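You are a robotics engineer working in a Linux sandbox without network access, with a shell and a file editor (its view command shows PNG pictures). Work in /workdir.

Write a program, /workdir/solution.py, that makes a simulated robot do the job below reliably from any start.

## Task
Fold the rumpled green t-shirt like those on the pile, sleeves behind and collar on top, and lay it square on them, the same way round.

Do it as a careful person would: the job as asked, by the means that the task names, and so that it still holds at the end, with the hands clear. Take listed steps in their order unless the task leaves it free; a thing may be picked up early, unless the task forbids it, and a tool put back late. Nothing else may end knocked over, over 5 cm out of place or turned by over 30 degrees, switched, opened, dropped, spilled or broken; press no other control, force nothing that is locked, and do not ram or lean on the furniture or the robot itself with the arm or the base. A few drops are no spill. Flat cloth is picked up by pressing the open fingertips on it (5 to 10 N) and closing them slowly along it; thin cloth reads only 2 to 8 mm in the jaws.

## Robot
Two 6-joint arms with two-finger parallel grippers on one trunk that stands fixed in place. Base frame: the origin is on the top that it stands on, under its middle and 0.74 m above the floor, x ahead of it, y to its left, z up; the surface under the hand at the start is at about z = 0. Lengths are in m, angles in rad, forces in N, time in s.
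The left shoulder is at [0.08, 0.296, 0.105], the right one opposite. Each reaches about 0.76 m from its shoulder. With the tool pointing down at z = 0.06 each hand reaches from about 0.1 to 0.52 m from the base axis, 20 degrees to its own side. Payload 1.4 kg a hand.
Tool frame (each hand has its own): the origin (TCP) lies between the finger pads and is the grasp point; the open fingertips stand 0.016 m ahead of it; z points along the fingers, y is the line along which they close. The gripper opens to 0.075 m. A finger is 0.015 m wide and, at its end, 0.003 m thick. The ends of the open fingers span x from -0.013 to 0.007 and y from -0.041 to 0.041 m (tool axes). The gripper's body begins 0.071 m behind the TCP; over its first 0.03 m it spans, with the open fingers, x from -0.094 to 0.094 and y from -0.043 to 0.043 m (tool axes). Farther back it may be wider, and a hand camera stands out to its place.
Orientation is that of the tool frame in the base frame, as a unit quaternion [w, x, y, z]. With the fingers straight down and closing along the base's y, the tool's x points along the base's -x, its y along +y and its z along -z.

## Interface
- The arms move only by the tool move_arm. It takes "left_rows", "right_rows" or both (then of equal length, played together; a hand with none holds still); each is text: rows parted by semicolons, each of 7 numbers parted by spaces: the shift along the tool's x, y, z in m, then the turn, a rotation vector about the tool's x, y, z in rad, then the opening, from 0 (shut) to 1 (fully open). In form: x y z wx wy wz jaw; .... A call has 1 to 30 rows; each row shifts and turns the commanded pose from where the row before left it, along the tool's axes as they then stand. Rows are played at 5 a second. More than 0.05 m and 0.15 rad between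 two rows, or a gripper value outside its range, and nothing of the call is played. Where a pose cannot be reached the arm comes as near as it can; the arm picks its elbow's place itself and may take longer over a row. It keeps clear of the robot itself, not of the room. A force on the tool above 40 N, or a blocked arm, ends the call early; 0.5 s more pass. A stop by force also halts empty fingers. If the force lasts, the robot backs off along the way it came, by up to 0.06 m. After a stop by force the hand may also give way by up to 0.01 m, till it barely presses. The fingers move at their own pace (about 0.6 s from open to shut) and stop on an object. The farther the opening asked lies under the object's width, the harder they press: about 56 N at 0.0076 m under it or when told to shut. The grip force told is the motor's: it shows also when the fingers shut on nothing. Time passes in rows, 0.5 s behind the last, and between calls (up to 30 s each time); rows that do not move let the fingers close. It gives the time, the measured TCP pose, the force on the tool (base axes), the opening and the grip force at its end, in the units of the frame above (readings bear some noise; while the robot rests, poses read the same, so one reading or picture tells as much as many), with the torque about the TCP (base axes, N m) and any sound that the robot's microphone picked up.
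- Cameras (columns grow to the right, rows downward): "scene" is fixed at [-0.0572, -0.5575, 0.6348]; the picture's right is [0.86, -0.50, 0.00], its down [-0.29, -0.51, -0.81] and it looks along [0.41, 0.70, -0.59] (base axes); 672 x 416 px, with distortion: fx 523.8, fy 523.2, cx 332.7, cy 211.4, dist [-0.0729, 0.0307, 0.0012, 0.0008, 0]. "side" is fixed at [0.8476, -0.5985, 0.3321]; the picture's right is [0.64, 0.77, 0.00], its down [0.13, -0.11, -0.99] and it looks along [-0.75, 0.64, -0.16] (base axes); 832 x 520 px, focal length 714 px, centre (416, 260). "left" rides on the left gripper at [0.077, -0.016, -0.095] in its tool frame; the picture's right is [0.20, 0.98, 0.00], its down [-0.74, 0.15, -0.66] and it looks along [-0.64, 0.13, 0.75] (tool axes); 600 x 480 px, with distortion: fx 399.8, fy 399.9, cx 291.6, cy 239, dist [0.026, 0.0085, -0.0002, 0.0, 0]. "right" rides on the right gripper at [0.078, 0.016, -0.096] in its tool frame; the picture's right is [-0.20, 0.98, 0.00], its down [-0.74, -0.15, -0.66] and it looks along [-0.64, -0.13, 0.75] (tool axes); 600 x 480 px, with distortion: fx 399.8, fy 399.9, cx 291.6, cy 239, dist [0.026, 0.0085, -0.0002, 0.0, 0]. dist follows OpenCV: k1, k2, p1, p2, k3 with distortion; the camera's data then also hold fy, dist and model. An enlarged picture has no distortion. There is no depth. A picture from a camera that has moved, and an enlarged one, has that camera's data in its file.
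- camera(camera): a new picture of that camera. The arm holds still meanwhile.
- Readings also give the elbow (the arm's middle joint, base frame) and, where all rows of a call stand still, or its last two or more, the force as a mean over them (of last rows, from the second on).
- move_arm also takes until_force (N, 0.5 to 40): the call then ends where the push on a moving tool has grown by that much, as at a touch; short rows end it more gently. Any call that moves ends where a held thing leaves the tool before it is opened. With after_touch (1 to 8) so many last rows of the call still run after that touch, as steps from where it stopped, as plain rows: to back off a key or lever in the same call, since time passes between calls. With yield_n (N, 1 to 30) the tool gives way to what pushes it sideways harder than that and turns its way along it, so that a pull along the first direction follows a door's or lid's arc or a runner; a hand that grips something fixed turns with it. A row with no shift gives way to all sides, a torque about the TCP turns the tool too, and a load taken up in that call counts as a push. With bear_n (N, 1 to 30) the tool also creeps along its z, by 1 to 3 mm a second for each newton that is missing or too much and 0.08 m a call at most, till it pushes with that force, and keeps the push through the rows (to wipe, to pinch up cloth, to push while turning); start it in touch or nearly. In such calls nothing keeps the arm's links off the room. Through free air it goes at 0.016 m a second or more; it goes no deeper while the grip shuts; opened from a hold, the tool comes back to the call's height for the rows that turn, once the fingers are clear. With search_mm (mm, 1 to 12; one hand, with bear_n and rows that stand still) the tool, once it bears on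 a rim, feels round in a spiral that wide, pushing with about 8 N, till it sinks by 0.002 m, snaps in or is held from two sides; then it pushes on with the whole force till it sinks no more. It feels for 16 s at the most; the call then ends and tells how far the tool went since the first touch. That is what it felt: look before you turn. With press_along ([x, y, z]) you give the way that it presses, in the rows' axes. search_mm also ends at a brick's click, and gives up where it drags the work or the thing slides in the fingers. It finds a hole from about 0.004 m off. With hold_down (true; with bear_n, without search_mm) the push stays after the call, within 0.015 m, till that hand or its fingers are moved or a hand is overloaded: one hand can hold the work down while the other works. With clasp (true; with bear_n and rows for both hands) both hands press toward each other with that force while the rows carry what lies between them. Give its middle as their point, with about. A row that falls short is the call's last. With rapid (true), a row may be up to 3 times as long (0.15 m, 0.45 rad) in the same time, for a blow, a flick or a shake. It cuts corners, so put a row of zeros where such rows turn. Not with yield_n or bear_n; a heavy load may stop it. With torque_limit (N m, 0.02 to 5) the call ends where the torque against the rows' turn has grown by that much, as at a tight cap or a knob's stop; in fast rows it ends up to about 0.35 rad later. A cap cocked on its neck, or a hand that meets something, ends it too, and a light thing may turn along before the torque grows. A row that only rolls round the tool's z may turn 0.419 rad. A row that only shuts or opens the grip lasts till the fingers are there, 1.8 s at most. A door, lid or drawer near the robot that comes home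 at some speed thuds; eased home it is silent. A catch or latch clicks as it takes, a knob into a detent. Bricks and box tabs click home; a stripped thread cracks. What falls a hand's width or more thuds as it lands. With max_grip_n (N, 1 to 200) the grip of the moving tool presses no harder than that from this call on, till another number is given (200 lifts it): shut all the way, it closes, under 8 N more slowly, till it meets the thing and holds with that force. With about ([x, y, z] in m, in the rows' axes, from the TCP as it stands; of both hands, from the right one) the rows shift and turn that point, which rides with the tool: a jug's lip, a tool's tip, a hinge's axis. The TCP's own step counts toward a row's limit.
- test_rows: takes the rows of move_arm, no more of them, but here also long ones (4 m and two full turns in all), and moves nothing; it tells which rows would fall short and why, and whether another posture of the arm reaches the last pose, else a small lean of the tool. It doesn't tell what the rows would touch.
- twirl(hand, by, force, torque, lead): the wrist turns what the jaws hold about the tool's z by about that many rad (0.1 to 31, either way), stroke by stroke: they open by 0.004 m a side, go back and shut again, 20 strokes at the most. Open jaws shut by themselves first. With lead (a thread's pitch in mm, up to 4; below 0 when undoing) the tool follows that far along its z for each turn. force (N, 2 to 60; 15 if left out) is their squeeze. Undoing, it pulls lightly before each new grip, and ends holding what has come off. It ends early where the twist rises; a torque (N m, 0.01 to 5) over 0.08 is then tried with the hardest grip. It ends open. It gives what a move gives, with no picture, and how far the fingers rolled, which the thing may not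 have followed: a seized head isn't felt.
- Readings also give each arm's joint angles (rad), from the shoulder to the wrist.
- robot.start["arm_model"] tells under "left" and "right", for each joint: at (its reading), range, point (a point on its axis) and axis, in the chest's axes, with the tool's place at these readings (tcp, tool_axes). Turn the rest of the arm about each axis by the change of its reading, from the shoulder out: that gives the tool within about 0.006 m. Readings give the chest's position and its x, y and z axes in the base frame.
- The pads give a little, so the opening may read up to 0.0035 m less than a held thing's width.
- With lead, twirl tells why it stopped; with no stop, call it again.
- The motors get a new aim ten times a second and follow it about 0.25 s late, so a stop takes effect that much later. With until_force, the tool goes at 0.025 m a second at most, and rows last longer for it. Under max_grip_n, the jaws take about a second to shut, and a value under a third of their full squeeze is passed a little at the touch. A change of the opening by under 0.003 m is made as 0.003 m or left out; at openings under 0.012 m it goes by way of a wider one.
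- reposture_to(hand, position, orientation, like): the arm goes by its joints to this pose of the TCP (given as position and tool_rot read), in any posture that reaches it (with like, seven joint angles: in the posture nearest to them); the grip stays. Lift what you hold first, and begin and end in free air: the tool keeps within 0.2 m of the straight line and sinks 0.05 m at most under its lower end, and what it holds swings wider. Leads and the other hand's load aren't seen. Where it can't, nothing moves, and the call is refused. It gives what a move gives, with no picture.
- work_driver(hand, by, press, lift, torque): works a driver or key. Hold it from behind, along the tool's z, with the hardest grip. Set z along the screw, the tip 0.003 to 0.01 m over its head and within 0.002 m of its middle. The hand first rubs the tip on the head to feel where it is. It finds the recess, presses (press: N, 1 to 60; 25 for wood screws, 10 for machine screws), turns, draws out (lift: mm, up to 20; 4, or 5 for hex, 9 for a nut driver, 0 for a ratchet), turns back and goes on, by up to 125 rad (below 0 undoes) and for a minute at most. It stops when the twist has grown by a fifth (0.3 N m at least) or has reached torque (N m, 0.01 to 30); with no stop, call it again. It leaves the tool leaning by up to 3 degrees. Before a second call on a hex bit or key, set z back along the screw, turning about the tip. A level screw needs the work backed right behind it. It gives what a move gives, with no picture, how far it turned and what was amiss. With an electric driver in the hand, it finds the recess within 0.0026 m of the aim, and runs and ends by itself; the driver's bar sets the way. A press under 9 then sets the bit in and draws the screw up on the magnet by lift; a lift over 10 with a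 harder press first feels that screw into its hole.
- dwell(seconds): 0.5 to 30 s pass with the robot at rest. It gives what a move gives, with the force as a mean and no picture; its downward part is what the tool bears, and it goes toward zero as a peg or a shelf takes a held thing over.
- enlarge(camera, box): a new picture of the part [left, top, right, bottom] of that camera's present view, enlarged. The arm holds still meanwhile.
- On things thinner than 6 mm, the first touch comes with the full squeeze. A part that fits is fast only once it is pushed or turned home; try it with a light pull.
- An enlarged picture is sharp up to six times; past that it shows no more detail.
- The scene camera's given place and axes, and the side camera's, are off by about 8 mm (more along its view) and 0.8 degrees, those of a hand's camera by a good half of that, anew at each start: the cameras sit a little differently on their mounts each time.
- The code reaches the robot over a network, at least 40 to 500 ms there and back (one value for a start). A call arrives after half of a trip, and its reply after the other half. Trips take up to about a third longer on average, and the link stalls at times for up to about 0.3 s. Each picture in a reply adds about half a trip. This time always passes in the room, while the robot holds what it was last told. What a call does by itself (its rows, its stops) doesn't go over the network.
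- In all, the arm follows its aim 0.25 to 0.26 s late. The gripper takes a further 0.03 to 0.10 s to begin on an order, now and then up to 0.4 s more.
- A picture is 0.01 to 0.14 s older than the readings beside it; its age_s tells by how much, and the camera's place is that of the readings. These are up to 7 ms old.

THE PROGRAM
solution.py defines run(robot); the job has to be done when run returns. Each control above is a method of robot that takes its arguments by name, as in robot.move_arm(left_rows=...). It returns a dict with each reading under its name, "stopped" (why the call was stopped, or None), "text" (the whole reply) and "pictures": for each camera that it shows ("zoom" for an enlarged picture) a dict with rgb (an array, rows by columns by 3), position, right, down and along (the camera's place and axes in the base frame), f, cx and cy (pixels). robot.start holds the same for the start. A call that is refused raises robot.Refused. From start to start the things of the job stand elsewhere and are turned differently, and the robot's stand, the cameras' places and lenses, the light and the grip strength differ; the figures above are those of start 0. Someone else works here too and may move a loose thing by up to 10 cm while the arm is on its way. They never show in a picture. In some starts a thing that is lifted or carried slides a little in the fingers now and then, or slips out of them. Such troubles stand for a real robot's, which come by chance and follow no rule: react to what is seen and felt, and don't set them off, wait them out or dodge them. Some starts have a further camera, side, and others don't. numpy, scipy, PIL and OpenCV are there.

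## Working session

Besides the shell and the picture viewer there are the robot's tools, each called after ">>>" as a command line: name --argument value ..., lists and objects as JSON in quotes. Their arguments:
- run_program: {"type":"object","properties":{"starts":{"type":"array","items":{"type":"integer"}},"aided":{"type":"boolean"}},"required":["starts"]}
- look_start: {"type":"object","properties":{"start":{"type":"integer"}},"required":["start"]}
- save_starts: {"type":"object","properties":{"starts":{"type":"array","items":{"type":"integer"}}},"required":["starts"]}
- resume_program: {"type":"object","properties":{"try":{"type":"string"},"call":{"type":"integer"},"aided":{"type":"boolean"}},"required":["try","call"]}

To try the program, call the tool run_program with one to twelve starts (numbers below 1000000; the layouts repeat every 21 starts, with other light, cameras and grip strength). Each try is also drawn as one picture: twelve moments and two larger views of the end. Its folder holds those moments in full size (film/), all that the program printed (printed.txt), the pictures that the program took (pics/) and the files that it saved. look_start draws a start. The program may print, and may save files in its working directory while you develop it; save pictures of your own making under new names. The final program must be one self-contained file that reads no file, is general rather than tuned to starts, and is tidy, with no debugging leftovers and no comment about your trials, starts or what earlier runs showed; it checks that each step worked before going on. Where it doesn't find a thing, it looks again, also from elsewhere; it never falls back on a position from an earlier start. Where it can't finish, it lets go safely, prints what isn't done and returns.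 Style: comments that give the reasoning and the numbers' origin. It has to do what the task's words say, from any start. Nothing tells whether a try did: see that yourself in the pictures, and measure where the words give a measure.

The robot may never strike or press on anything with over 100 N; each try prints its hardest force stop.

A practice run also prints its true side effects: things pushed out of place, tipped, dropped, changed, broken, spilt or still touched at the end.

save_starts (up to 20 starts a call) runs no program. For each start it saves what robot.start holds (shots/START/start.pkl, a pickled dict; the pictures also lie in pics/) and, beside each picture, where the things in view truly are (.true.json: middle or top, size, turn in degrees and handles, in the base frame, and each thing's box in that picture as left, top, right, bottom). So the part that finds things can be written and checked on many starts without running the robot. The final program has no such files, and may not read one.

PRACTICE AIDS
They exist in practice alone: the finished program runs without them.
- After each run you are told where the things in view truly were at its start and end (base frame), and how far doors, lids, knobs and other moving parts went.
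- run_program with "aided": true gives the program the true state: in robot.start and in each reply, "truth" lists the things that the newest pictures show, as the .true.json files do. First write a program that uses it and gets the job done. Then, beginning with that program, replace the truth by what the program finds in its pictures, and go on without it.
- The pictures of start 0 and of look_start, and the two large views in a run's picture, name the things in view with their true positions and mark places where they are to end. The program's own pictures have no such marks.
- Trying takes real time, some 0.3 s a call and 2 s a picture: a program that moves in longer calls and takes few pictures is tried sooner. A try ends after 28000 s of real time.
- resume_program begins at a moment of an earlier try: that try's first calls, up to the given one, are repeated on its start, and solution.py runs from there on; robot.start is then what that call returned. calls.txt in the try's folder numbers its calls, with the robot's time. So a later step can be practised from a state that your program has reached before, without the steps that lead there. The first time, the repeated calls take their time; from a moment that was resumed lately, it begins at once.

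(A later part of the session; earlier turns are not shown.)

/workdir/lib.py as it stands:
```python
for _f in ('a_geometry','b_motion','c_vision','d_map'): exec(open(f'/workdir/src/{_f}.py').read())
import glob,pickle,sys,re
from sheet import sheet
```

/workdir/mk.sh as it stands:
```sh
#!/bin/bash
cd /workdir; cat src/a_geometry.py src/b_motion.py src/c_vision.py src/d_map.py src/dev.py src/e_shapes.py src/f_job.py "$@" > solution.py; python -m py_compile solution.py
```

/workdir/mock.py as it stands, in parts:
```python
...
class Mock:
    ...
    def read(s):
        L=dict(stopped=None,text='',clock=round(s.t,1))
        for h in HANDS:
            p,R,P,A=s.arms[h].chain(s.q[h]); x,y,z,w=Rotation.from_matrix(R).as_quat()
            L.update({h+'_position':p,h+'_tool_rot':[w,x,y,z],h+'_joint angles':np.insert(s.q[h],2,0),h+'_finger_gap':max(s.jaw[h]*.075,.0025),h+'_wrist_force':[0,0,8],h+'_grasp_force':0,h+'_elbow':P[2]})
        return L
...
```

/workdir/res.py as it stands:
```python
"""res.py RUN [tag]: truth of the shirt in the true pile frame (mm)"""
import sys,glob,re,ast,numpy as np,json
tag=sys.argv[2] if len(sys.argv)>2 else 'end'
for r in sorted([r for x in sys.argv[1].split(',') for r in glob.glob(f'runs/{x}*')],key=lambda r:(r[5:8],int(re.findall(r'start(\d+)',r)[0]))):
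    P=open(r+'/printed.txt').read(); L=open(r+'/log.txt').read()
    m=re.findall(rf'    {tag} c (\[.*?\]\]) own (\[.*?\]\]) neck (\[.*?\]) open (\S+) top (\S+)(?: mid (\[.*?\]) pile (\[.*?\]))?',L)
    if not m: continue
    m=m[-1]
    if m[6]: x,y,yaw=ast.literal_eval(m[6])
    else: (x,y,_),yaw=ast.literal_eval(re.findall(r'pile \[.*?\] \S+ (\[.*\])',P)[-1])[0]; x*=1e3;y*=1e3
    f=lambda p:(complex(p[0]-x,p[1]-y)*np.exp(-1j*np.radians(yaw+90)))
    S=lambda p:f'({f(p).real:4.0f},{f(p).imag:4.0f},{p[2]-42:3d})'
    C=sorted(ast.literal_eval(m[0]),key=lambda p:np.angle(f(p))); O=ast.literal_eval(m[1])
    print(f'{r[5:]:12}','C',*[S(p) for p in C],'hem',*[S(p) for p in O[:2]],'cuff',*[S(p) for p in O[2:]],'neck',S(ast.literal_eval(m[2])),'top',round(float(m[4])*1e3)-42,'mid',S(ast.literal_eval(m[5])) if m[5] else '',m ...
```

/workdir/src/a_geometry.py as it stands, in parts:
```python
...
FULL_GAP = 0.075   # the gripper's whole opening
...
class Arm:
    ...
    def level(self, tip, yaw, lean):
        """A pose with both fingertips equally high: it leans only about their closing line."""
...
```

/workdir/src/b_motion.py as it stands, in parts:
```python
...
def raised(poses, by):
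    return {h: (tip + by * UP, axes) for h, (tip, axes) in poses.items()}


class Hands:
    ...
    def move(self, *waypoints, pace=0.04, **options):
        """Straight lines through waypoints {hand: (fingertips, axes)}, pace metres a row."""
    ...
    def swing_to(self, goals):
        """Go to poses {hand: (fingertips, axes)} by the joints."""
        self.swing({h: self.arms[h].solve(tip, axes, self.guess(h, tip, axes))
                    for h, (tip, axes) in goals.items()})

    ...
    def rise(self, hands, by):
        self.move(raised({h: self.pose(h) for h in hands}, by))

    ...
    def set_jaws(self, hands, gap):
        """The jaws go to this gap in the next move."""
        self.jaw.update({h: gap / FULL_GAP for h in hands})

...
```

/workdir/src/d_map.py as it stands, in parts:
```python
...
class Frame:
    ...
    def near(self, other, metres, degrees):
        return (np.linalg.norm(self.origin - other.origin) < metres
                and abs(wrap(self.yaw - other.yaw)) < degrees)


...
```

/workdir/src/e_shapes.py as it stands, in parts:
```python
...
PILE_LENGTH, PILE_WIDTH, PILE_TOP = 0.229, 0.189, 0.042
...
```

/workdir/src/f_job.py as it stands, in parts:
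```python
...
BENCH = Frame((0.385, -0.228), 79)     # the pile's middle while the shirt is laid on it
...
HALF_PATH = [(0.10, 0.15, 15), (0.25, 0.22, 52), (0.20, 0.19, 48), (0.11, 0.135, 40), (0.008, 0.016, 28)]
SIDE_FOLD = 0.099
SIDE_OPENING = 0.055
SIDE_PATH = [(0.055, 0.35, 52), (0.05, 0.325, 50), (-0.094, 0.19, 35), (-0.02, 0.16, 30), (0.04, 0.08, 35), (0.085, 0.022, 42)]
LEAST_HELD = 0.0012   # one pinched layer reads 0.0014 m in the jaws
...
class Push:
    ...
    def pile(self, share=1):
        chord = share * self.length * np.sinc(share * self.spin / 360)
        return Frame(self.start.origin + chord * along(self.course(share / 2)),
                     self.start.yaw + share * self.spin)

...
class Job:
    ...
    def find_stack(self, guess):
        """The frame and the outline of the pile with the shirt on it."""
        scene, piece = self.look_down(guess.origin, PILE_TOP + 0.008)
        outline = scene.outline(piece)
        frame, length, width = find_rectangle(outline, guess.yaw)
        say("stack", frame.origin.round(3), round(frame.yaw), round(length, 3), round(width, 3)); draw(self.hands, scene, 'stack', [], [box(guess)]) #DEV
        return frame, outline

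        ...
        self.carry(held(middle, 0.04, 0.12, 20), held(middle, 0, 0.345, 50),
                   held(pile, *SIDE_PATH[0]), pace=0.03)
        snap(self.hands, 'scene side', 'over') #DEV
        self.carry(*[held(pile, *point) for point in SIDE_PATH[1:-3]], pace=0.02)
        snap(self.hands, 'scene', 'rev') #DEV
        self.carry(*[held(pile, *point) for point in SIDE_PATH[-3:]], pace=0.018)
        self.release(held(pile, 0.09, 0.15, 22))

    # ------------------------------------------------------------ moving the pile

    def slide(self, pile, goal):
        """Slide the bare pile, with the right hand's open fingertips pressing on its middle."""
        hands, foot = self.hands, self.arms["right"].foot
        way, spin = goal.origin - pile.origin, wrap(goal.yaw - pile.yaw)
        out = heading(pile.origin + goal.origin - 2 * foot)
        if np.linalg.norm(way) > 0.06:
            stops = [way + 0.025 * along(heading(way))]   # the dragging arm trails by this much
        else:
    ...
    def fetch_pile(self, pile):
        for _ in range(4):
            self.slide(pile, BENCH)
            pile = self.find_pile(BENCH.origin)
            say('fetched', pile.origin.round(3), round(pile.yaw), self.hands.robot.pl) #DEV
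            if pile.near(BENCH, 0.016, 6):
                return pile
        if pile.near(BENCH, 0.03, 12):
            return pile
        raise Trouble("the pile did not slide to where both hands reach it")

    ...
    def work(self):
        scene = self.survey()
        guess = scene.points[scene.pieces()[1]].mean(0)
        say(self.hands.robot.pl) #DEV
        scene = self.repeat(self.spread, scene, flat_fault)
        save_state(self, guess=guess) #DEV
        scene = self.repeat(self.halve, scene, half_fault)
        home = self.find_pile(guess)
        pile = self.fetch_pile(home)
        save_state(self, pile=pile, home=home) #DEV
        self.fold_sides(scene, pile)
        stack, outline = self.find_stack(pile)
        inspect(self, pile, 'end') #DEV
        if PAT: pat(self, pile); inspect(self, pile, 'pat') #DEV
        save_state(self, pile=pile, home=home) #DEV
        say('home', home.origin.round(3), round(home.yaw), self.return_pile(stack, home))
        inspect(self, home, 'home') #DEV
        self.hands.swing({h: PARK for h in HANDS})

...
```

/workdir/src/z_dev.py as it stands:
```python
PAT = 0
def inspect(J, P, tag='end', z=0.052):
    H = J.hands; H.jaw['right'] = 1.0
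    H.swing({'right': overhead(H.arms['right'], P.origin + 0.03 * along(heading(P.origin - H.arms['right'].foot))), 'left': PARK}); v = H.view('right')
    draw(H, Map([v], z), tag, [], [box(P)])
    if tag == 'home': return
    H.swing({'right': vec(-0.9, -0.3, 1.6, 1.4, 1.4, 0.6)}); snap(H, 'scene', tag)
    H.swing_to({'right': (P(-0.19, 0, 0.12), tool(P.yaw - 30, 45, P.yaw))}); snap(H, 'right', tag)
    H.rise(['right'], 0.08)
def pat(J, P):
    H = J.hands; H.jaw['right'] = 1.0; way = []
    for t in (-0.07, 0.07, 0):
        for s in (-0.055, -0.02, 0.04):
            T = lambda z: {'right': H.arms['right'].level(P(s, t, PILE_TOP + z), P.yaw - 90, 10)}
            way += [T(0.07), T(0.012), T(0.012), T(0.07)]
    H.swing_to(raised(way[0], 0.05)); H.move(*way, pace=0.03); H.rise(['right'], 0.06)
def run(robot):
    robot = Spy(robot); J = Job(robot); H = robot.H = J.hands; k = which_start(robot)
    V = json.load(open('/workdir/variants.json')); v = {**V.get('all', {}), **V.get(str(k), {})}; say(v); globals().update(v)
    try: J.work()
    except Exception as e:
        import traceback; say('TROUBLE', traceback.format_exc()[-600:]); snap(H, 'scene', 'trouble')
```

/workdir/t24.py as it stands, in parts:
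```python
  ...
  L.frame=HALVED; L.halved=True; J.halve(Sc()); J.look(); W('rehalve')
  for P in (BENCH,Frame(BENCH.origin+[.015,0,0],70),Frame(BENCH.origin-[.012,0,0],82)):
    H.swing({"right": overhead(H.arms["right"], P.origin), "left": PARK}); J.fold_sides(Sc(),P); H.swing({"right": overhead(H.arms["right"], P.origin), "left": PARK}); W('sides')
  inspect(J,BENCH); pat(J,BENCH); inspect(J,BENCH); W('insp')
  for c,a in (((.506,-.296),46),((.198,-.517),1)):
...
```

```bash
cd /workdir && python - <<'E'
p='src/f_job.py'; s=open(p).read()
s=s.replace("SIDE_FOLD = 0.099","SIDE_FOLD = 0.095").replace("(-0.094, 0.19, 35), (-0.02, 0.16, 30), (0.04, 0.08, 35), (0.085, 0.022, 42)","(-0.088, 0.185, 35), (-0.016, 0.155, 30), (0.044, 0.08, 35), (0.088, 0.022, 42)")
s=s.replace("""            if pile.near(BENCH, 0.016, 6):""","""            if pile.near(BENCH, 0.02, 8):""")
s=s.replace("""        stack, outline = self.find_stack(pile)
        inspect(self, pile, 'end') #DEV
        if PAT: pat(self, pile); inspect(self, pile, 'pat') #DEV
""","""        inspect(self, pile, 'end') #DEV
        self.pat(pile)
        stack, outline = self.find_stack(pile)
        inspect(self, pile, 'pat') #DEV
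""")
s=s.replace("""    # ------------------------------------------------------------ moving the pile
""","""    def pat(self, pile):
        \"\"\"Pat the folds down, first along both edges and then along the middle.\"\"\"
        way = []
        for t, s in product((-0.07, 0.07, 0), (-0.055, -0.02, 0.04)):
            way += [{"right": self.arms["right"].level(pile(s, t, PILE_TOP + z), pile.yaw - 90, 10)}
                    for z in (0.07, 0.012, 0.012, 0.07)]
        self.hands.set_jaws(["right"], FULL_GAP)
        self.hands.swing_to(raised(way[0], 0.05))
        self.hands.move(*way, pace=0.03)
        self.hands.rise(["right"], 0.06)

    # ------------------------------------------------------------ moving the pile
""")
open(p,'w').write(s)
p='src/z_dev.py'; s=open(p).read()
a=s.index("def pat(J, P)"); b=s.index("def run(")
s=s[:a]+s[b:]
s=s.replace("PAT = 0\n","")
open(p,'w').write(s)
E
echo '{"all":{}}' > variants.json; ./mk.sh src/z_dev.py; sed -i 's/inspect(J,BENCH); pat(J,BENCH)/inspect(J,BENCH); J.pat(BENCH)/; /for c,a in (((.506/,$d; s/Frame(BENCH.origin+\[.015,0,0\],70),Frame(BENCH.origin-\[.012,0,0\],82)/Frame(BENCH.origin+[.02,0,0],71),Frame(BENCH.origin-[.02,0,0],87),Frame(BENCH.origin+[.02,0,0],87),Frame(BENCH.origin-[.02,0,0],71),Frame(BENCH.origin-[0,.02,0],79)/' t24.py; python t24.py | tail -12
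```

```text
140 {'l': [243, 302, 309], 'r': [162, -143, 370]} ['arms 0.028 body/cam']
halve {'jump': '-0.245 r', 'arms': '0.028 body/cam', 'w45': '0.070 rfinger', 's45': '0.045 lelbow', 'w0': '0.031 rbody', 'table': '0.031 rfinger', 'mast': '0.021 lcam', 'self': '0.032 l'}
155 {'l': [212, 37, 135], 'r': [472, -35, 135]} ['mast 0.021 lcam']
156 {'l': [243, 302, 309], 'r': [162, -143, 370]} ['arms 0.028 body/cam']
rehalve {'jump': '-0.245 r', 'arms': '0.028 body/cam', 'w45': '0.070 rfinger', 's45': '0.045 lelbow', 'w0': '0.031 rbody', 'table': '0.031 lfinger', 'mast': '0.021 lcam', 'self': '0.032 l'}
sides {'jump': '-0.255 r', 'arms': '0.033 body/body', 'w45': '0.058 lcam', 's45': '0.113 lelbow', 'w0': '0.110 lbody', 'table': '0.031 rfinger', 'mast': '0.087 lfore', 'self': '0.032 r'}
sides {'jump': '-0.224 l', 'arms': '0.033 body/body', 'w45': '0.058 lcam', 's45': '0.113 lelbow', 'w0': '0.072 lbody', 'table': '0.031 rfinger', 'mast': '0.116 rw1', 'self': '0.050 r'}
sides {'jump': '-0.325 r', 'arms': '0.033 body/body', 'w45': '0.058 lcam', 's45': '0.113 lelbow', 'w0': '0.136 rbody', 'table': '0.031 rfinger', 'mast': '0.058 lfore', 'self': '0.021 r'}
sides {'jump': '-0.248 r', 'arms': '0.033 body/body', 'w45': '0.058 lcam', 's45': '0.113 lelbow', 'w0': '0.096 rbody', 'table': '0.031 rfinger', 'mast': '0.084 lfore', 'self': '0.051 r'}
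sides {'jump': '-0.251 l', 'arms': '0.031 w2/w2', 'w45': '0.058 lcam', 's45': '0.113 lelbow', 'w0': '0.109 lbody', 'table': '0.031 rfinger', 'mast': '0.093 lfore', 'self': '0.021 r'}
sides {'jump': '-0.272 r', 'arms': '0.033 body/body', 'w45': '0.058 lcam', 's45': '0.113 lelbow', 'w0': '0.111 lbody', 'table': '0.031 rfinger', 'mast': '0.083 lfore', 'self': '0.031 r'}
insp {'jump': '-0.199 r', 'arms': '0.339 body/cam', 'w45': '0.111 lbody', 's45': '0.115 lelbow', 'w0': '0.041 rw2', 'table': '0.084 rfinger', 'mast': '0.176 relbow', 'self': '0.053 r'}
```

>>> run_program --starts '[0,2,3,4,9,17,10,5,7,11,13,23]' --aided true

```text
start 0: the program ran to its end; ended at 491 s after 270 calls; force stops 0; side effects: none; picture: runs/036_start0/film.png
truly, at the start (base frame, m): green t-shirt middle [0.252, 0.024, 0.009], its own corners (two of the hem, then the upper outer ends) [[0.054, 0.009, 0.002], [0.245, -0.136, 0.002], [0.403, -0.12, 0.002], [0.18, 0.248, 0.003]], the middle of its top edge [0.404, 0.105, 0.002], 64% lying open; folded green t-shirt middle [0.506, -0.296, 0.031], turned -44.0 degrees; folded green t-shirt middle [0.519, -0.294, 0.01], turned -46.0 degrees
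truly, at the end (base frame, m): green t-shirt middle [0.499, -0.299, 0.057], its own corners (two of the hem, then the upper outer ends) [[0.568, -0.197, 0.043], [0.591, -0.268, 0.043], [0.501, -0.309, 0.042], [0.501, -0.256, 0.049]], the middle of its top edge [0.588, -0.248, 0.053], 27% lying open; folded green t-shirt middle [0.506, -0.296, 0.031], turned -60.0 degrees; folded green t-shirt middle [0.512, -0.291, 0.01], turned -57.0 degrees
{}
 pile [506, -296, -44.0]
gaps 0.0019 0.0038
flat 0.0052 0.419
gaps 0.003 0.0024
flat 0.0066 0.416
gaps 0.003 0.003
flat 0.0054 0.412
state 106
gaps 0.003 0.003
half 0.0037 0.214
fetched [ 0.388 -0.208  0.   ] 79  pile [394, -188, -7.0]
fetched [ 0.381 -0.221  0.   ] 79  pile [388, -201, -8.0]
state 163
gaps 0.0054 0.0051
stack [ 0.376 -0.23   0.   ] 81 0.218 0.209
state 208
plan 0.032 [(180, 24, -6), (-90, 146, -32)]
stack [ 0.373 -0.272  0.   ] 78 0.219 0.209
 pile [388, -240, -10.0]
plan 0.029 [(0, 14, 0), (-90, 139, -36)]
stack [ 0.374 -0.265  0.   ] 79 0.215 0.209
 pile [389, -237, -10.0]
plan 0.039 [(0, 23, -6), (-90, 144, -31)]
stack [ 0.377 -0.247  0.   ] 75 0.214 0.209
 pile [391, -222, -14.0]
plan 0.025 [(-90, 144, -32)]
stack [ 0.474 -0.338  0.   ] 23 0.212 0.193
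 pile [489, -303, -65.0]
plan 0.032 [(0, 24, 7)]
stack [ 0.494 -0.329  0.   ] 28 0.212 0.193
 pile [506, -296, -60.0]
home [ 0.495 -0.327  0.   ] 42 True

start 2: the program ran to its end; ended at 428 s after 231 calls; force stops 0; side effects: none; picture: runs/036_start2/film.png
truly, at the start (base frame, m): green t-shirt middle [0.291, -0.058, 0.009], its own corners (two of the hem, then the upper outer ends) [[0.174, 0.104, 0.002], [0.151, -0.135, 0.002], [0.247, -0.262, 0.002], [0.444, 0.121, 0.003]], the middle of its top edge [0.44, -0.145, 0.002], 63% lying open; folded green t-shirt middle [0.248, -0.467, 0.031], turned -89.0 degrees; folded green t-shirt middle [0.259, -0.474, 0.01], turned -91.0 degrees
truly, at the end (base frame, m): green t-shirt middle [0.246, -0.451, 0.055], its own corners (two of the hem, then the upper outer ends) [[0.238, -0.393, 0.058], [0.348, -0.465, 0.043], [0.281, -0.464, 0.043], [0.278, -0.413, 0.043]], the middle of its top edge [0.344, -0.419, 0.043], 28% lying open; folded green t-shirt middle [0.257, -0.46, 0.031], turned -62.0 degrees; folded green t-shirt middle [0.264, -0.449, 0.01], turned -62.0 degrees
{}
 pile [248, -467, -89.0]
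gaps 0.0021 0.0018
flat 0.0035 0.389
state 57
gaps 0.0024 0.003
half 0.0056 0.223
fetched [ 0.374 -0.226  0.   ] 60  pile [365, -224, -30.0]
fetched [ 0.385 -0.233  0.   ] 74  pile [377, -230, -17.0]
state 121
gaps 0.0063 0.0039
stack [ 0.37  -0.236  0.   ] 69 0.212 0.203
state 171
plan 0.069 [(-90, 70, 0), (180, 90, 0), (180, 207, -56)]
stack [ 0.433 -0.265  0.   ] 65 0.214 0.197
 pile [435, -259, -21.0]
plan 0.048 [(180, 62, 0), (180, 210, -53), (-90, 28, -11)]
stack [ 0.406 -0.324  0.   ] 62 0.214 0.197
 pile [409, -317, -24.0]
plan 0.034 [(180, 202, -50), (-90, 34, -10)]
stack [ 0.241 -0.463  0.   ] 25 0.218 0.199
 pile [252, -461, -61.0]
plan 0.036 [(0, 16, 0), (90, 31, -12), (-90, 48, -12)]
stack [ 0.246 -0.462  0.   ] 25 0.214 0.199
 pile [255, -460, -61.0]
plan 0.035 [(0, 11, 0), (90, 30, -12), (-90, 47, -12)]
stack [ 0.248 -0.461  0.   ] 25 0.215 0.2
 pile [257, -460, -62.0]
home [ 0.252 -0.475  0.   ] 2 False

start 3: the program ran to its end; ended at 410 s after 202 calls; force stops 0; side effects: none; picture: runs/036_start3/film.png
truly, at the start (base frame, m): green t-shirt middle [0.274, -0.023, 0.009], its own corners (two of the hem, then the upper outer ends) [[0.162, 0.141, 0.002], [0.131, -0.097, 0.002], [0.224, -0.226, 0.002], [0.432, 0.151, 0.003]], the middle of its top edge [0.42, -0.115, 0.002], 64% lying open; folded green t-shirt middle [0.298, -0.417, 0.031], turned -89.0 degrees; folded green t-shirt middle [0.309, -0.424, 0.01], turned -91.0 degrees
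truly, at the end (base frame, m): green t-shirt middle [0.3, -0.418, 0.055], its own corners (two of the hem, then the upper outer ends) [[0.408, -0.385, 0.043], [0.395, -0.445, 0.043], [0.312, -0.406, 0.042], [0.318, -0.423, 0.052]], the middle of its top edge [0.401, -0.418, 0.052], 28% lying open; folded green t-shirt middle [0.307, -0.42, 0.031], turned -87.0 degrees; folded green t-shirt middle [0.32, -0.415, 0.01], turned -88.0 degrees
{}
 pile [298, -417, -89.0]
gaps 0.0033 0.0019
flat 0.0022 0.417
state 56
gaps 0.0037 0.0041
half 0.0036 0.214
fetched [ 0.374 -0.232  0.   ] 54  pile [377, -231, -36.0]
fetched [ 0.39  -0.233  0.   ] 71  pile [394, -232, -19.0]
state 120
gaps 0.0052 0.0048
stack [ 0.385 -0.239  0.   ] 69 0.21 0.208
state 165
plan 0.037 [(180, 166, -45), (-90, 71, -22)]
stack [ 0.279 -0.367  0.   ] 36 0.211 0.21
 pile [292, -359, -52.0]
plan 0.028 [(90, 15, -6), (-90, 74, -28)]
stack [ 0.271 -0.353  0.   ] 32 0.211 0.211
 pile [286, -347, -57.0]
plan 0.016 [(-90, 77, -30)]
stack [ 0.296 -0.43   0.   ] 1 0.212 0.205
 pile [307, -420, -87.0]
home [ 0.293 -0.425  0.   ] 2 True

start 4: the program ran to its end; ended at 343 s after 197 calls; force stops 0; side effects: none; picture: runs/036_start4/film.png
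truly, at the start (base frame, m): green t-shirt middle [0.243, 0.03, 0.009], its own corners (two of the hem, then the upper outer ends) [[0.047, 0.069, 0.002], [0.193, -0.122, 0.002], [0.349, -0.15, 0.002], [0.233, 0.265, 0.003]], the middle of its top edge [0.41, 0.068, 0.002], 63% lying open; folded green t-shirt middle [0.541, -0.331, 0.031], turned -44.0 degrees; folded green t-shirt middle [0.554, -0.329, 0.01], turned -46.0 degrees
truly, at the end (base frame, m): green t-shirt middle [0.539, -0.325, 0.054], its own corners (two of the hem, then the upper outer ends) [[0.574, -0.242, 0.045], [0.618, -0.297, 0.047], [0.568, -0.266, 0.043], [0.539, -0.295, 0.043]], the middle of its top edge [0.616, -0.237, 0.042], 30% lying open; folded green t-shirt middle [0.539, -0.326, 0.031], turned -46.0 degrees; folded green t-shirt middle [0.544, -0.317, 0.01], turned -45.0 degrees
{}
 pile [541, -331, -44.0]
gaps 0.0033 0.0019
flat 0.0024 0.424
state 55
gaps 0.0033 0.003
half 0.0064 0.226
fetched [ 0.394 -0.212  0.   ] 82  pile [374, -205, -7.0]
state 102
gaps 0.0059 0.0052
stack [ 0.391 -0.21   0.   ] 85 0.223 0.209
state 148
plan 0.034 [(180, 40, -7), (-90, 199, -33)]
stack [ 0.392 -0.255  0.   ] 82 0.224 0.209
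 pile [375, -247, -10.0]
plan 0.031 [(-90, 18, -6), (-90, 173, -30)]
stack [ 0.394 -0.255  0.   ] 81 0.224 0.205
 pile [375, -247, -10.0]
plan 0.031 [(-90, 18, -6), (-90, 171, -30)]
stack [ 0.411 -0.256  0.   ] 76 0.224 0.202
 pile [389, -249, -15.0]
plan 0.024 [(-90, 174, -31)]
stack [ 0.562 -0.341  0.   ] 44 0.224 0.197
 pile [539, -326, -46.0]
home [ 0.559 -0.342  0.   ] 46 True

start 9: the program ran to its end; ended at 167 s after 89 calls; force stops 0; side effects: none; picture: runs/036_start9/film.png
truly, at the start (base frame, m): green t-shirt middle [0.221, -0.092, 0.009], its own corners (two of the hem, then the upper outer ends) [[0.087, 0.056, 0.002], [0.09, -0.184, 0.002], [0.199, -0.3, 0.002], [0.354, 0.102, 0.003]], the middle of its top edge [0.378, -0.162, 0.002], 64% lying open; folded green t-shirt middle [0.198, -0.517, 0.031], turned -89.0 degrees; folded green t-shirt middle [0.209, -0.524, 0.01], turned -91.0 degrees
truly, at the end (base frame, m): green t-shirt middle [0.313, 0.047, 0.006], its own corners (two of the hem, then the upper outer ends) [[0.121, -0.133, 0.002], [0.331, -0.18, 0.007], [0.518, 0.065, 0.012], [0.153, 0.186, 0.016]], the middle of its top edge [0.366, 0.229, 0.002], 82% lying open; folded green t-shirt middle [0.198, -0.517, 0.031], turned -89.0 degrees; folded green t-shirt middle [0.209, -0.524, 0.01], turned -91.0 degrees
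{}
 pile [198, -517, -89.0]
gaps 0.0022 0.0024
Once more: the shirt does not lie as it was laid
Once more: the shirt does not lie as it was laid
Once more: the shirt does not lie as it was laid
TROUBLE Traceback (most recent call last):
  File "solution.py", line 1189, in run
    try: J.work()
         ~~~~~~^^
  File "solution.py", line 1159, in work
    scene = self.repeat(self.spread, scene, flat_fault)
  File "solution.py", line 1132, in repeat
    raise Trouble("the shirt will not lie smooth")
<run_path>.Trouble: the shirt will not lie smooth

start 17: the program ran to its end; ended at 513 s after 249 calls; force stops 0; side effects: none; picture: runs/036_start17/film.png
truly, at the start (base frame, m): green t-shirt middle [0.279, -0.172, 0.009], its own corners (two of the hem, then the upper outer ends) [[0.107, -0.072, 0.002], [0.182, -0.3, 0.002], [0.322, -0.377, 0.002], [0.347, 0.054, 0.003]], the middle of its top edge [0.45, -0.191, 0.002], 64% lying open; folded green t-shirt middle [0.198, -0.517, 0.031], turned -89.0 degrees
truly, at the end (base frame, m): green t-shirt middle [0.192, -0.513, 0.05], its own corners (two of the hem, then the upper outer ends) [[0.296, -0.427, 0.041], [0.269, -0.516, 0.043], [0.197, -0.54, 0.043], [0.191, -0.472, 0.044]], the middle of its top edge [0.296, -0.491, 0.048], 32% lying open; folded green t-shirt middle [0.208, -0.523, 0.031], turned -79.0 degrees; folded green t-shirt middle [0.217, -0.523, 0.01], turned -80.0 degrees
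{}
 pile [198, -517, -89.0]
gaps 0.0023 0.0031
flat 0.0048 0.4
gaps 0.0043 0.0027
flat 0.003 0.397
state 84
gaps 0.0027 0.0023
half 0.0076 0.218
fetched [ 0.372 -0.23   0.   ] 66  pile [362, -244, -26.0]
fetched [ 0.384 -0.23   0.   ] 78  pile [375, -246, -14.0]
state 149
gaps 0.0055 0.0043
stack [ 0.38  -0.236  0.   ] 77 0.213 0.217
state 190
plan 0.057 [(180, 116, 0), (180, 272, -73), (0, 59, 0)]
stack [ 0.364 -0.349  0.   ] 79 0.213 0.219
 pile [357, -356, -12.0]
plan 0.046 [(180, 278, -75), (0, 51, 0)]
stack [ 0.168 -0.528  0.   ] 20 0.214 0.219
 pile [160, -534, -72.0]
plan 0.033 [(0, 54, -5)]
stack [ 0.212 -0.513  0.   ] 17 0.213 0.218
 pile [202, -523, -74.0]
plan 0.026 [(0, 41, -4), (180, 33, -9)]
stack [ 0.241 -0.502  0.   ] 16 0.211 0.216
 pile [231, -513, -76.0]
plan 0.022 [(180, 23, -6)]
stack [ 0.217 -0.512  0.   ] 12 0.211 0.217
 pile [208, -523, -79.0]
home [ 0.219 -0.509  0.   ] 3 True

start 10: the program ran to its end; ended at 538 s after 294 calls; force stops 0; side effects: none; picture: runs/036_start10/film.png
truly, at the start (base frame, m): green t-shirt middle [0.291, 0.029, 0.009], its own corners (two of the hem, then the upper outer ends) [[0.136, 0.155, 0.002], [0.176, -0.082, 0.002], [0.302, -0.179, 0.002], [0.392, 0.242, 0.003]], the middle of its top edge [0.457, -0.016, 0.002], 64% lying open; folded green t-shirt middle [0.298, -0.417, 0.031], turned -89.0 degrees; folded green t-shirt middle [0.309, -0.424, 0.01], turned -91.0 degrees
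truly, at the end (base frame, m): green t-shirt middle [0.297, -0.416, 0.054], its own corners (two of the hem, then the upper outer ends) [[0.373, -0.373, 0.045], [0.385, -0.453, 0.043], [0.336, -0.398, 0.043], [0.311, -0.396, 0.043]], the middle of its top edge [0.406, -0.408, 0.045], 30% lying open; folded green t-shirt middle [0.297, -0.419, 0.031], turned -87.0 degrees; folded green t-shirt middle [0.308, -0.406, 0.01], turned -84.0 degrees
{}
 pile [298, -417, -89.0]
gaps 0.0027 0.0019
flat 0.0112 0.409
gaps 0.0034 0.0031
flat 0.0134 0.397
gaps 0.0037 0.0029
flat 0.0065 0.411
state 114
gaps 0.0019 0.0031
half 0.0043 0.224
fetched [ 0.372 -0.232  0.   ] 51  pile [360, -231, -39.0]
fetched [ 0.392 -0.232  0.   ] 67  pile [381, -232, -23.0]
fetched [ 0.389 -0.233  0.   ] 74  pile [379, -232, -16.0]
state 195
gaps 0.0054 0.0051
stack [ 0.383 -0.232  0.   ] 76 0.215 0.211
state 245
plan 0.047 [(180, 155, -37), (90, 32, -12), (-90, 90, -25)]
stack [ 0.306 -0.365  0.   ] 43 0.217 0.212
 pile [304, -367, -48.0]
plan 0.028 [(90, 44, -14), (-90, 95, -28)]
stack [ 0.281 -0.324  0.   ] 32 0.217 0.212
 pile [279, -330, -59.0]
plan 0.021 [(-90, 100, -31)]
stack [ 0.317 -0.417  0.   ] 6 0.217 0.205
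 pile [311, -416, -85.0]
plan 0.014 [(180, 14, -4)]
stack [ 0.303 -0.422  0.   ] 3 0.217 0.205
 pile [297, -419, -87.0]
home [ 0.305 -0.42   0.   ] 1 True

start 5: the program ran to its end; ended at 422 s after 224 calls; force stops 0; side effects: none; picture: runs/036_start5/film.png
truly, at the start (base frame, m): green t-shirt middle [0.228, -0.015, 0.009], its own corners (two of the hem, then the upper outer ends) [[0.035, -0.062, 0.002], [0.247, -0.174, 0.002], [0.401, -0.133, 0.002], [0.121, 0.195, 0.003]], the middle of its top edge [0.365, 0.09, 0.002], 64% lying open; folded green t-shirt middle [0.506, -0.296, 0.031], turned -44.0 degrees; folded green t-shirt middle [0.519, -0.294, 0.01], turned -46.0 degrees
truly, at the end (base frame, m): green t-shirt middle [0.516, -0.29, 0.053], its own corners (two of the hem, then the upper outer ends) [[0.561, -0.186, 0.049], [0.653, -0.258, 0.029], [0.505, -0.309, 0.043], [0.494, -0.227, 0.048]], the middle of its top edge [0.588, -0.233, 0.052], 31% lying open; folded green t-shirt middle [0.517, -0.287, 0.031], turned -44.0 degrees; folded green t-shirt middle [0.517, -0.272, 0.01], turned -44.0 degrees
{}
 pile [506, -296, -44.0]
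gaps 0.0022 0.0032
flat 0.0075 0.418
gaps 0.0029 0.0032
flat 0.0076 0.388
gaps 0.0038 0.0038
flat 0.0061 0.38
state 111
gaps 0.0032 0.0051
half 0.003 0.206
fetched [ 0.391 -0.214  0.   ] 81  pile [374, -212, -8.0]
state 156
gaps 0.008 0.0048
stack [ 0.393 -0.212  0.   ] 86 0.217 0.215
state 199
plan 0.035 [(90, 49, -7), (-90, 205, -33)]
stack [ 0.345 -0.207  0.   ] 81 0.217 0.214
 pile [328, -207, -12.0]
plan 0.026 [(-90, 203, -36)]
stack [ 0.538 -0.295  0.   ] 49 0.218 0.213
 pile [517, -287, -44.0]
home [ 0.523 -0.299  0.   ] 46 True

start 7: the program ran to its end; ended at 291 s after 149 calls; force stops 1, the hardest at 40 N; side effects: tee pile was pushed out of place; promo tee is still touched; picture: runs/036_start7/film.png
truly, at the start (base frame, m): green t-shirt middle [0.238, 0.024, 0.009], its own corners (two of the hem, then the upper outer ends) [[0.043, 0.065, 0.002], [0.187, -0.127, 0.002], [0.343, -0.156, 0.002], [0.231, 0.26, 0.003]], the middle of its top edge [0.407, 0.06, 0.002], 64% lying open; folded green t-shirt middle [0.506, -0.296, 0.031], turned -44.0 degrees; folded green t-shirt middle [0.519, -0.294, 0.01], turned -46.0 degrees
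truly, at the end (base frame, m): green t-shirt middle [0.402, -0.218, 0.055], its own corners (two of the hem, then the upper outer ends) [[0.384, -0.141, 0.043], [0.47, -0.132, 0.043], [0.423, -0.163, 0.043], [0.391, -0.204, 0.042]], the middle of its top edge [0.409, -0.112, 0.05], 28% lying open; folded green t-shirt middle [0.405, -0.211, 0.01], turned -11.0 degrees; folded green t-shirt middle [0.406, -0.218, 0.031], turned -11.0 degrees
{}
 pile [506, -296, -44.0]
gaps 0.0035 0.0035
flat 0.0015 0.434
state 57
gaps 0.0032 0.0024
half 0.0039 0.214
fetched [ 0.391 -0.218  0.   ] 85  pile [381, -217, -5.0]
state 102
gaps 0.008 0.0046
stack [ 0.383 -0.221  0.   ] 85 0.214 0.207
state 144
plan 0.024 [(-90, 159, -42)]
TROUBLE play({h: path[1:] for h, path in paths.items()}, **options)
    ~~~~~~~~~^^^^^^^^^^^^^^^^^^^^^^^^^^^^^^^^^^^^^^^^^^^^^^^^^^^^^^^
  File "solution.py", line 202, in play
    self.call({h: rows[h][first:first + 30] for h in rows}, **options)
    ~~~~~~~~~^^^^^^^^^^^^^^^^^^^^^^^^^^^^^^^^^^^^^^^^^^^^^^^^^^^^^^^^^
  File "solution.py", line 184, in call
    raise Trouble(self.now["stopped"] or "a pose was out of reach")
<run_path>.Trouble: stopped in row 9 (right hand): the force on the tool passed its limit at 40 N (the readings are from after the stop); the commanded pose is now the measured one

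start 11: the program ran to its end; ended at 321 s after 182 calls; force stops 0; side effects: none; picture: runs/036_start11/film.png
truly, at the start (base frame, m): green t-shirt middle [0.269, -0.09, 0.009], its own corners (two of the hem, then the upper outer ends) [[0.076, -0.136, 0.002], [0.287, -0.249, 0.002], [0.441, -0.209, 0.002], [0.163, 0.12, 0.003]], the middle of its top edge [0.407, 0.014, 0.002], 64% lying open; folded green t-shirt middle [0.541, -0.331, 0.031], turned -44.0 degrees; folded green t-shirt middle [0.554, -0.329, 0.01], turned -46.0 degrees
truly, at the end (base frame, m): green t-shirt middle [0.555, -0.334, 0.055], its own corners (two of the hem, then the upper outer ends) [[0.593, -0.22, 0.043], [0.634, -0.284, 0.043], [0.556, -0.33, 0.043], [0.582, -0.318, 0.051]], the middle of its top edge [0.632, -0.264, 0.052], 28% lying open; folded green t-shirt middle [0.56, -0.322, 0.031], turned -43.0 degrees; folded green t-shirt middle [0.556, -0.3, 0.01], turned -41.0 degrees
{}
 pile [541, -331, -44.0]
gaps 0.0035 0.0035
flat 0.0019 0.43
state 57
gaps 0.0024 0.0032
half 0.0039 0.221
fetched [ 0.391 -0.21   0.   ] 88  pile [382, -208, -2.0]
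fetched [ 0.38  -0.221  0.   ] 81  pile [370, -221, -9.0]
state 115
gaps 0.0059 0.0049
stack [ 0.37  -0.231  0.   ] 77 0.213 0.207
state 157
plan 0.029 [(-90, 212, -31)]
stack [ 0.549 -0.326  0.   ] 41 0.213 0.204
 pile [546, -312, -45.0]
plan 0.017 [(-90, 11, 4)]
stack [ 0.564 -0.338  0.   ] 43 0.214 0.205
 pile [560, -322, -43.0]
home [ 0.55  -0.337  0.   ] 45 True

start 13: the program ran to its end; ended at 327 s after 190 calls; force stops 0; side effects: none; picture: runs/036_start13/film.png
truly, at the start (base frame, m): green t-shirt middle [0.229, -0.064, 0.009], its own corners (two of the hem, then the upper outer ends) [[0.033, -0.099, 0.002], [0.238, -0.224, 0.002], [0.394, -0.193, 0.002], [0.135, 0.151, 0.003]], the middle of its top edge [0.372, 0.032, 0.002], 64% lying open; folded green t-shirt middle [0.506, -0.296, 0.031], turned -44.0 degrees; folded green t-shirt middle [0.519, -0.294, 0.01], turned -46.0 degrees
truly, at the end (base frame, m): green t-shirt middle [0.509, -0.29, 0.053], its own corners (two of the hem, then the upper outer ends) [[0.544, -0.19, 0.045], [0.597, -0.257, 0.043], [0.503, -0.267, 0.043], [0.515, -0.262, 0.051]], the middle of its top edge [0.592, -0.216, 0.046], 30% lying open; folded green t-shirt middle [0.518, -0.288, 0.031], turned -46.0 degrees; folded green t-shirt middle [0.519, -0.275, 0.01], turned -47.0 degrees
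{}
 pile [506, -296, -44.0]
gaps 0.0032 0.0022
flat 0.0044 0.422
gaps 0.0036 0.0022
flat 0.0048 0.414
state 87
gaps 0.0025 0.0029
half 0.0064 0.222
fetched [ 0.391 -0.215  0.   ] 80  pile [379, -222, -10.0]
state 132
gaps 0.0058 0.0054
stack [ 0.383 -0.221  0.   ] 82 0.215 0.214
state 176
plan 0.019 [(-90, 154, -35)]
stack [ 0.526 -0.285  0.   ] 45 0.214 0.205
 pile [518, -288, -46.0]
home [ 0.52  -0.287  0.   ] 47 True

start 23: the program ran to its end; ended at 212 s after 117 calls; force stops 0; side effects: none; picture: runs/036_start23/film.png
truly, at the start (base frame, m): green t-shirt middle [0.291, -0.058, 0.009], its own corners (two of the hem, then the upper outer ends) [[0.174, 0.104, 0.002], [0.151, -0.135, 0.002], [0.247, -0.262, 0.002], [0.444, 0.121, 0.003]], the middle of its top edge [0.44, -0.145, 0.002], 63% lying open; folded green t-shirt middle [0.248, -0.467, 0.031], turned -89.0 degrees; folded green t-shirt middle [0.259, -0.474, 0.01], turned -91.0 degrees
truly, at the end (base frame, m): green t-shirt middle [0.326, 0.06, 0.007], its own corners (two of the hem, then the upper outer ends) [[0.114, -0.097, 0.002], [0.343, -0.156, 0.006], [0.501, 0.037, 0.003], [0.151, 0.221, 0.001]], the middle of its top edge [0.408, 0.219, 0.003], 80% lying open; folded green t-shirt middle [0.248, -0.467, 0.031], turned -89.0 degrees; folded green t-shirt middle [0.259, -0.474, 0.01], turned -91.0 degrees
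{}
 pile [248, -467, -89.0]
gaps 0.0021 0.0029
flat 0.0053 0.416
gaps 0.0034 0.0039
flat 0.01 0.389
gaps 0.0031 0.0031
Once more: the shirt does not lie as it was laid
TROUBLE Traceback (most recent call last):
  File "solution.py", line 1189, in run
    try: J.work()
         ~~~~~~^^
  File "solution.py", line 1159, in work
    scene = self.repeat(self.spread, scene, flat_fault)
  File "solution.py", line 1132, in repeat
    raise Trouble("the shirt will not lie smooth")
<run_path>.Trouble: the shirt will not lie smooth
```

```bash
cd /workdir && cat maps.py; ls runs/036_start9 runs/036_start23 | head -60; python res.py 036 end; python res.py 036 pat; tail -12 runs/036_start7/log.txt | cut -c1-260
```

```text
"""maps.py RUN tags(comma) cols w : cropped maps / photos, per start"""
from lib import *
runs=sorted([r for x in sys.argv[1].split(',') for r in glob.glob(f'runs/{x}*')],key=lambda r:(r[5:8],int(re.findall(r'start(\d+)',r)[0])))
ims=[];lab=[]
for r in runs:
    for tag in sys.argv[2].split(','):
        for f in sorted(glob.glob(f'{r}/{tag[0]}_*{tag[1:]}.jpg')):
            im=cv2.imread(f)
            if tag[0]=='m':
                g=(im[...,1].astype(int)-im[...,2]>12).astype(np.uint8); g=cv2.morphologyEx(g,cv2.MORPH_OPEN,np.ones((7,7)))
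                n,l,st,c=cv2.connectedComponentsWithStats(g); k=1+st[1:,4].argmax() if n>1 else 0
                if 'half' in tag: k=1+np.where(st[1:,4]>8000,c[1:,0],1e9).argmin()
                h=180 if re.search('end|pile|pack',tag) else 290; cx,cy=int(st[k,0]+st[k,2]/2),int(st[k,1]+st[k,3]/2)
                im=cv2.getRectSubPix(im,(2*h,int(2*h*(0.55 if 'strip' in tag and len(sys.argv)>5 else 1))),(cx,cy))
            ims.append(im); lab.append(r[5:].replace('start','s')+' '+f.split('/')[-1][6:-4])
sheet(ims,'v/a.png',int(sys.argv[3]),int(sys.argv[4]),lab); print(len(ims))
runs/036_start23:
calls.txt
film
film.png
log.txt
m_058_spread.jpg
m_082_spread.jpg
m_106_spread.jpg
m_116_spread.jpg
p_117_scene_trouble.jpg
pics
printed.txt
solution.py

runs/036_start9:
calls.txt
film
film.png
log.txt
m_058_spread.jpg
m_068_spread.jpg
m_078_spread.jpg
m_088_spread.jpg
p_089_scene_trouble.jpg
pics
printed.txt
solution.py
036_start0   C ( -92, -94, 14) (  93, -77, 16) (  93,  92, 27) (-104,  88, 25) hem (  98,  65,  7) (  83, -22,  1) cuff ( -16,  -7,  0) (  11,  50,  7) neck (  88,  -1, 16) top 52 mid ( -16,   3, 17) 0.29
036_start2   C (-107, -60, 34) (  76,-108, 14) (  80, 105, -6) (-101,  85, 30) hem (  19,  67, 18) (  82, -47,  1) cuff (  24, -16,  1) (  45,  28,  1) neck (  97,  -3,  1) top 50 mid (  -1,  12, 16) 0.28
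036_start3   C ( -94, -73,  2) (  81,-103, 24) (  99,  81, 11) (-100,  93, 26) hem ( 101,  32,  1) (  86, -28,  1) cuff (   4,  16,  1) (  12,  -0, 16) neck (  90,   2, 11) top 53 mid (  -8,   5, 16) 0.28
036_start4   C ( -90, -86, 35) ( 111,-100, -5) (  93,  96, 19) ( -99,  91, 21) hem (  84,  52,  7) (  76, -32,  5) cuff (  62,  25,  1) (  21,  26,  1) neck ( 113,  17,  0) top 47 mid (   0,   6, 14) 0.31
036_start5   C ( -97,-107, 11) ( 118, -98, -6) (  94,  87, 24) ( -93,  88,  1) hem ( 103,  43,  8) ( 118, -76,-10) cuff ( -24,  -3,  1) (  27,  59,  7) neck (  87, -10,  9) top 43 mid (  -2,   2, 12) 0.31
036_start7   C (-102, -56, 31) (  95,-113, 20) (  89,  95, 28) ( -99,  91,  2) hem (  70,  36,  3) (  96, -47,  1) cuff (  56,  -6,  1) (  12,  16,  0) neck ( 103,  17,  9) top 46 mid (  -1,   5, 15) 0.29
036_start10  C ( -76, -88,  3) ( 112, -95,  7) (  87,  99, 28) ( -99,  89, 32) hem (  77,  46,  3) (  88, -35,  1) cuff (  41,  21,  1) (  18,  25,  2) neck ( 107,  10,  3) top 45 mid (   1,   5, 14) 0.29
036_start11  C (-108, -75, 29) (  90, -87, 13) ( 103,  84, 12) (-101,  95,  7) hem (  97,  51,  1) (  78, -20,  1) cuff (  -8,   4,  1) (  18,  -5,  9) neck (  92,  -4, 10) top 55 mid ( -12,   5, 15) 0.29
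036_start13  C ( -92,-100,  1) ( 101, -85, 12) (  95,  89,  6) (-110,  84, 29) hem (  87,  53,  3) (  78, -32,  1) cuff (   3,  26,  1) (  16,  22,  9) neck ( 102,   3,  5) top 47 mid (  -8,   6, 14) 0.3
036_start17  C ( -91,-102, 16) (  98, -78,  8) ( 109,  97, 12) ( -98, 100,  8) hem ( 108,  71,  0) (  68,  -8,  1) cuff (  -8, -16,  1) (   1,  47,  0) neck (  99,   6,  6) top 41 mid (  -9,   4, 13) 0.31
036_start0   C ( -98, -90, 28) (  90, -76, 10) (  97,  92, 15) (-104,  90, 19) hem (  98,  64,  1) (  82, -22,  1) cuff ( -16,  -7,  0) (  10,  49,  8) neck (  89,  -2, 13) top 39 mid ( -16,   4, 14) 0.29
036_start2   C (-109, -60, 26) (  73,-110, 11) (  80, 105, -7) ( -89,  97, 12) hem (  19,  64, 13) (  83, -48,  1) cuff (  24, -16,  1) (  44,  29,  1) neck (  99,  -5,  1) top 41 mid (  -1,  11, 13) 0.29
036_start3   C ( -94, -73,  2) (  80,-107, 15) ( 100,  90,  6) ( -98,  92, 24) hem ( 102,  32,  1) (  86, -28,  1) cuff (   5,  16,  0) (  11,  -1,  9) neck (  91,   1, 11) top 40 mid (  -8,   5, 13) 0.29
036_start4   C ( -92, -89, 15) ( 113, -95, -2) (  85, 106,  6) (-101,  92, 23) hem (  84,  50,  3) (  76, -32,  5) cuff (  62,  25,  1) (  21,  27,  1) neck ( 114,  16,  0) top 33 mid (  -1,   6, 11) 0.31
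036_start5   C ( -97,-108,  9) ( 116,-100,-13) (  92,  91, 16) ( -92,  89,  0) hem ( 103,  43,  7) ( 116, -77,-11) cuff ( -24,  -3,  1) (  27,  59,  6) neck (  88, -10, 10) top 37 mid (  -2,   2, 10) 0.32
036_start7   C (-103, -53, 27) (  93,-114, 16) (  87,  98, 30) ( -88, 104,  9) hem (  71,  37,  2) (  96, -46,  1) cuff (  56,  -6,  1) (  11,  17,  0) neck ( 104,  18,  8) top 40 mid (  -2,   6, 13) 0.29
036_start10  C ( -77, -89,  2) ( 116, -90, 12) (  89, 102, 24) (-102,  87, 26) hem (  78,  46,  3) (  88, -35,  1) cuff (  41,  21,  1) (  17,  25,  1) neck ( 108,  10,  3) top 41 mid (   1,   5, 12) 0.3
036_start11  C (-104, -80, 21) (  89, -89, 12) ( 103,  87,  9) (-100, 101, 13) hem (  97,  52,  1) (  78, -20,  1) cuff (  -8,   5,  1) (  18,  -6,  9) neck (  92,  -5, 10) top 45 mid ( -12,   4, 12) 0.29
036_start13  C ( -98, -92,  9) ( 101, -86, 12) (  95,  91,  2) (-103,  98, 22) hem (  86,  54,  3) (  78, -32,  1) cuff (   3,  26,  1) (  16,  23,  9) neck ( 102,   3,  4) top 39 mid (  -8,   7, 11) 0.31
036_start17  C ( -95, -99, 17) (  97, -78,  8) ( 109,  99, 11) ( -98, 108, -7) hem ( 108,  71,  0) (  68,  -8,  1) cuff (  -8, -16,  1) (   1,  47,  1) neck (  99,   6,  6) top 32 mid (  -9,   5, 10) 0.32
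[138] 1s t=271.8 n=2   | l [254 303 296] F[ 0 -1  0] g74.5/0 | r [ 416 -229  286] F[-1 -1 -1] g74.9/0
    pat c [[291, -122, 72], [270, -296, 51], [425, -324, 69], [503, -134, 58]] own [[350, -143, 44], [435, -125, 43], [392, -162, 43], [365, -205, 42]] neck [372, -112, 50] open 0.29 top 0.082 mid [375, -218, 55] pile [381, -217, -5.0]
[140] 3s t=274.5 n=7   | r [ 253 -445  243] F[ 2 -1  3] g74.9/0
    pat c [[291, -122, 72], [270, -296, 51], [425, -324, 69], [503, -134, 58]] own [[350, -143, 44], [435, -125, 43], [392, -162, 43], [365, -205, 42]] neck [372, -112, 50] open 0.29 top 0.082 mid [375, -218, 55] pile [381, -217, -5.0]
[142] 3s t=279.4 n=19   | r [ 372 -411  119] F[0 0 0] g74.9/0
    pat c [[291, -122, 72], [270, -296, 51], [425, -324, 69], [503, -134, 58]] own [[350, -143, 44], [435, -125, 43], [392, -162, 43], [365, -205, 42]] neck [372, -112, 50] open 0.29 top 0.082 mid [375, -218, 55] pile [381, -217, -5.0]
[144] 1s t=281.2 n=3   | r [ 373 -410  193] F[ 0  1 -2] g74.9/0
[145] 2s t=285.6 n=14   | r [ 261 -157  152] F[2 2 2] g74.9/0
[146] 2s t=287.1 n=4   | r [ 260 -154   24] F[-1  0  3] g74.9/0
[147] 3s t=288.1 n=1   | r [ 257 -156   13] F[0 0 1] g74.9/0
[148] 23s t=290.5 n=21  stopped in row 9 (right hand): the force on the tool passed its limit at 40 N (the reading | r [ 319 -149   10] F[0 0 0] g74.9/0
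    trouble c [[357, -103, 43], [291, -292, 53], [440, -329, 69], [537, -148, 57]] own [[384, -141, 43], [470, -132, 43], [423, -163, 43], [391, -204, 42]] neck [409, -112, 50] open 0.28 top 0.084 mid [402, -218, 55] pile [406, -218, -11.0]
```

```bash
cd /workdir && python maps.py 036 mspread 6 300
```

```text
26
```

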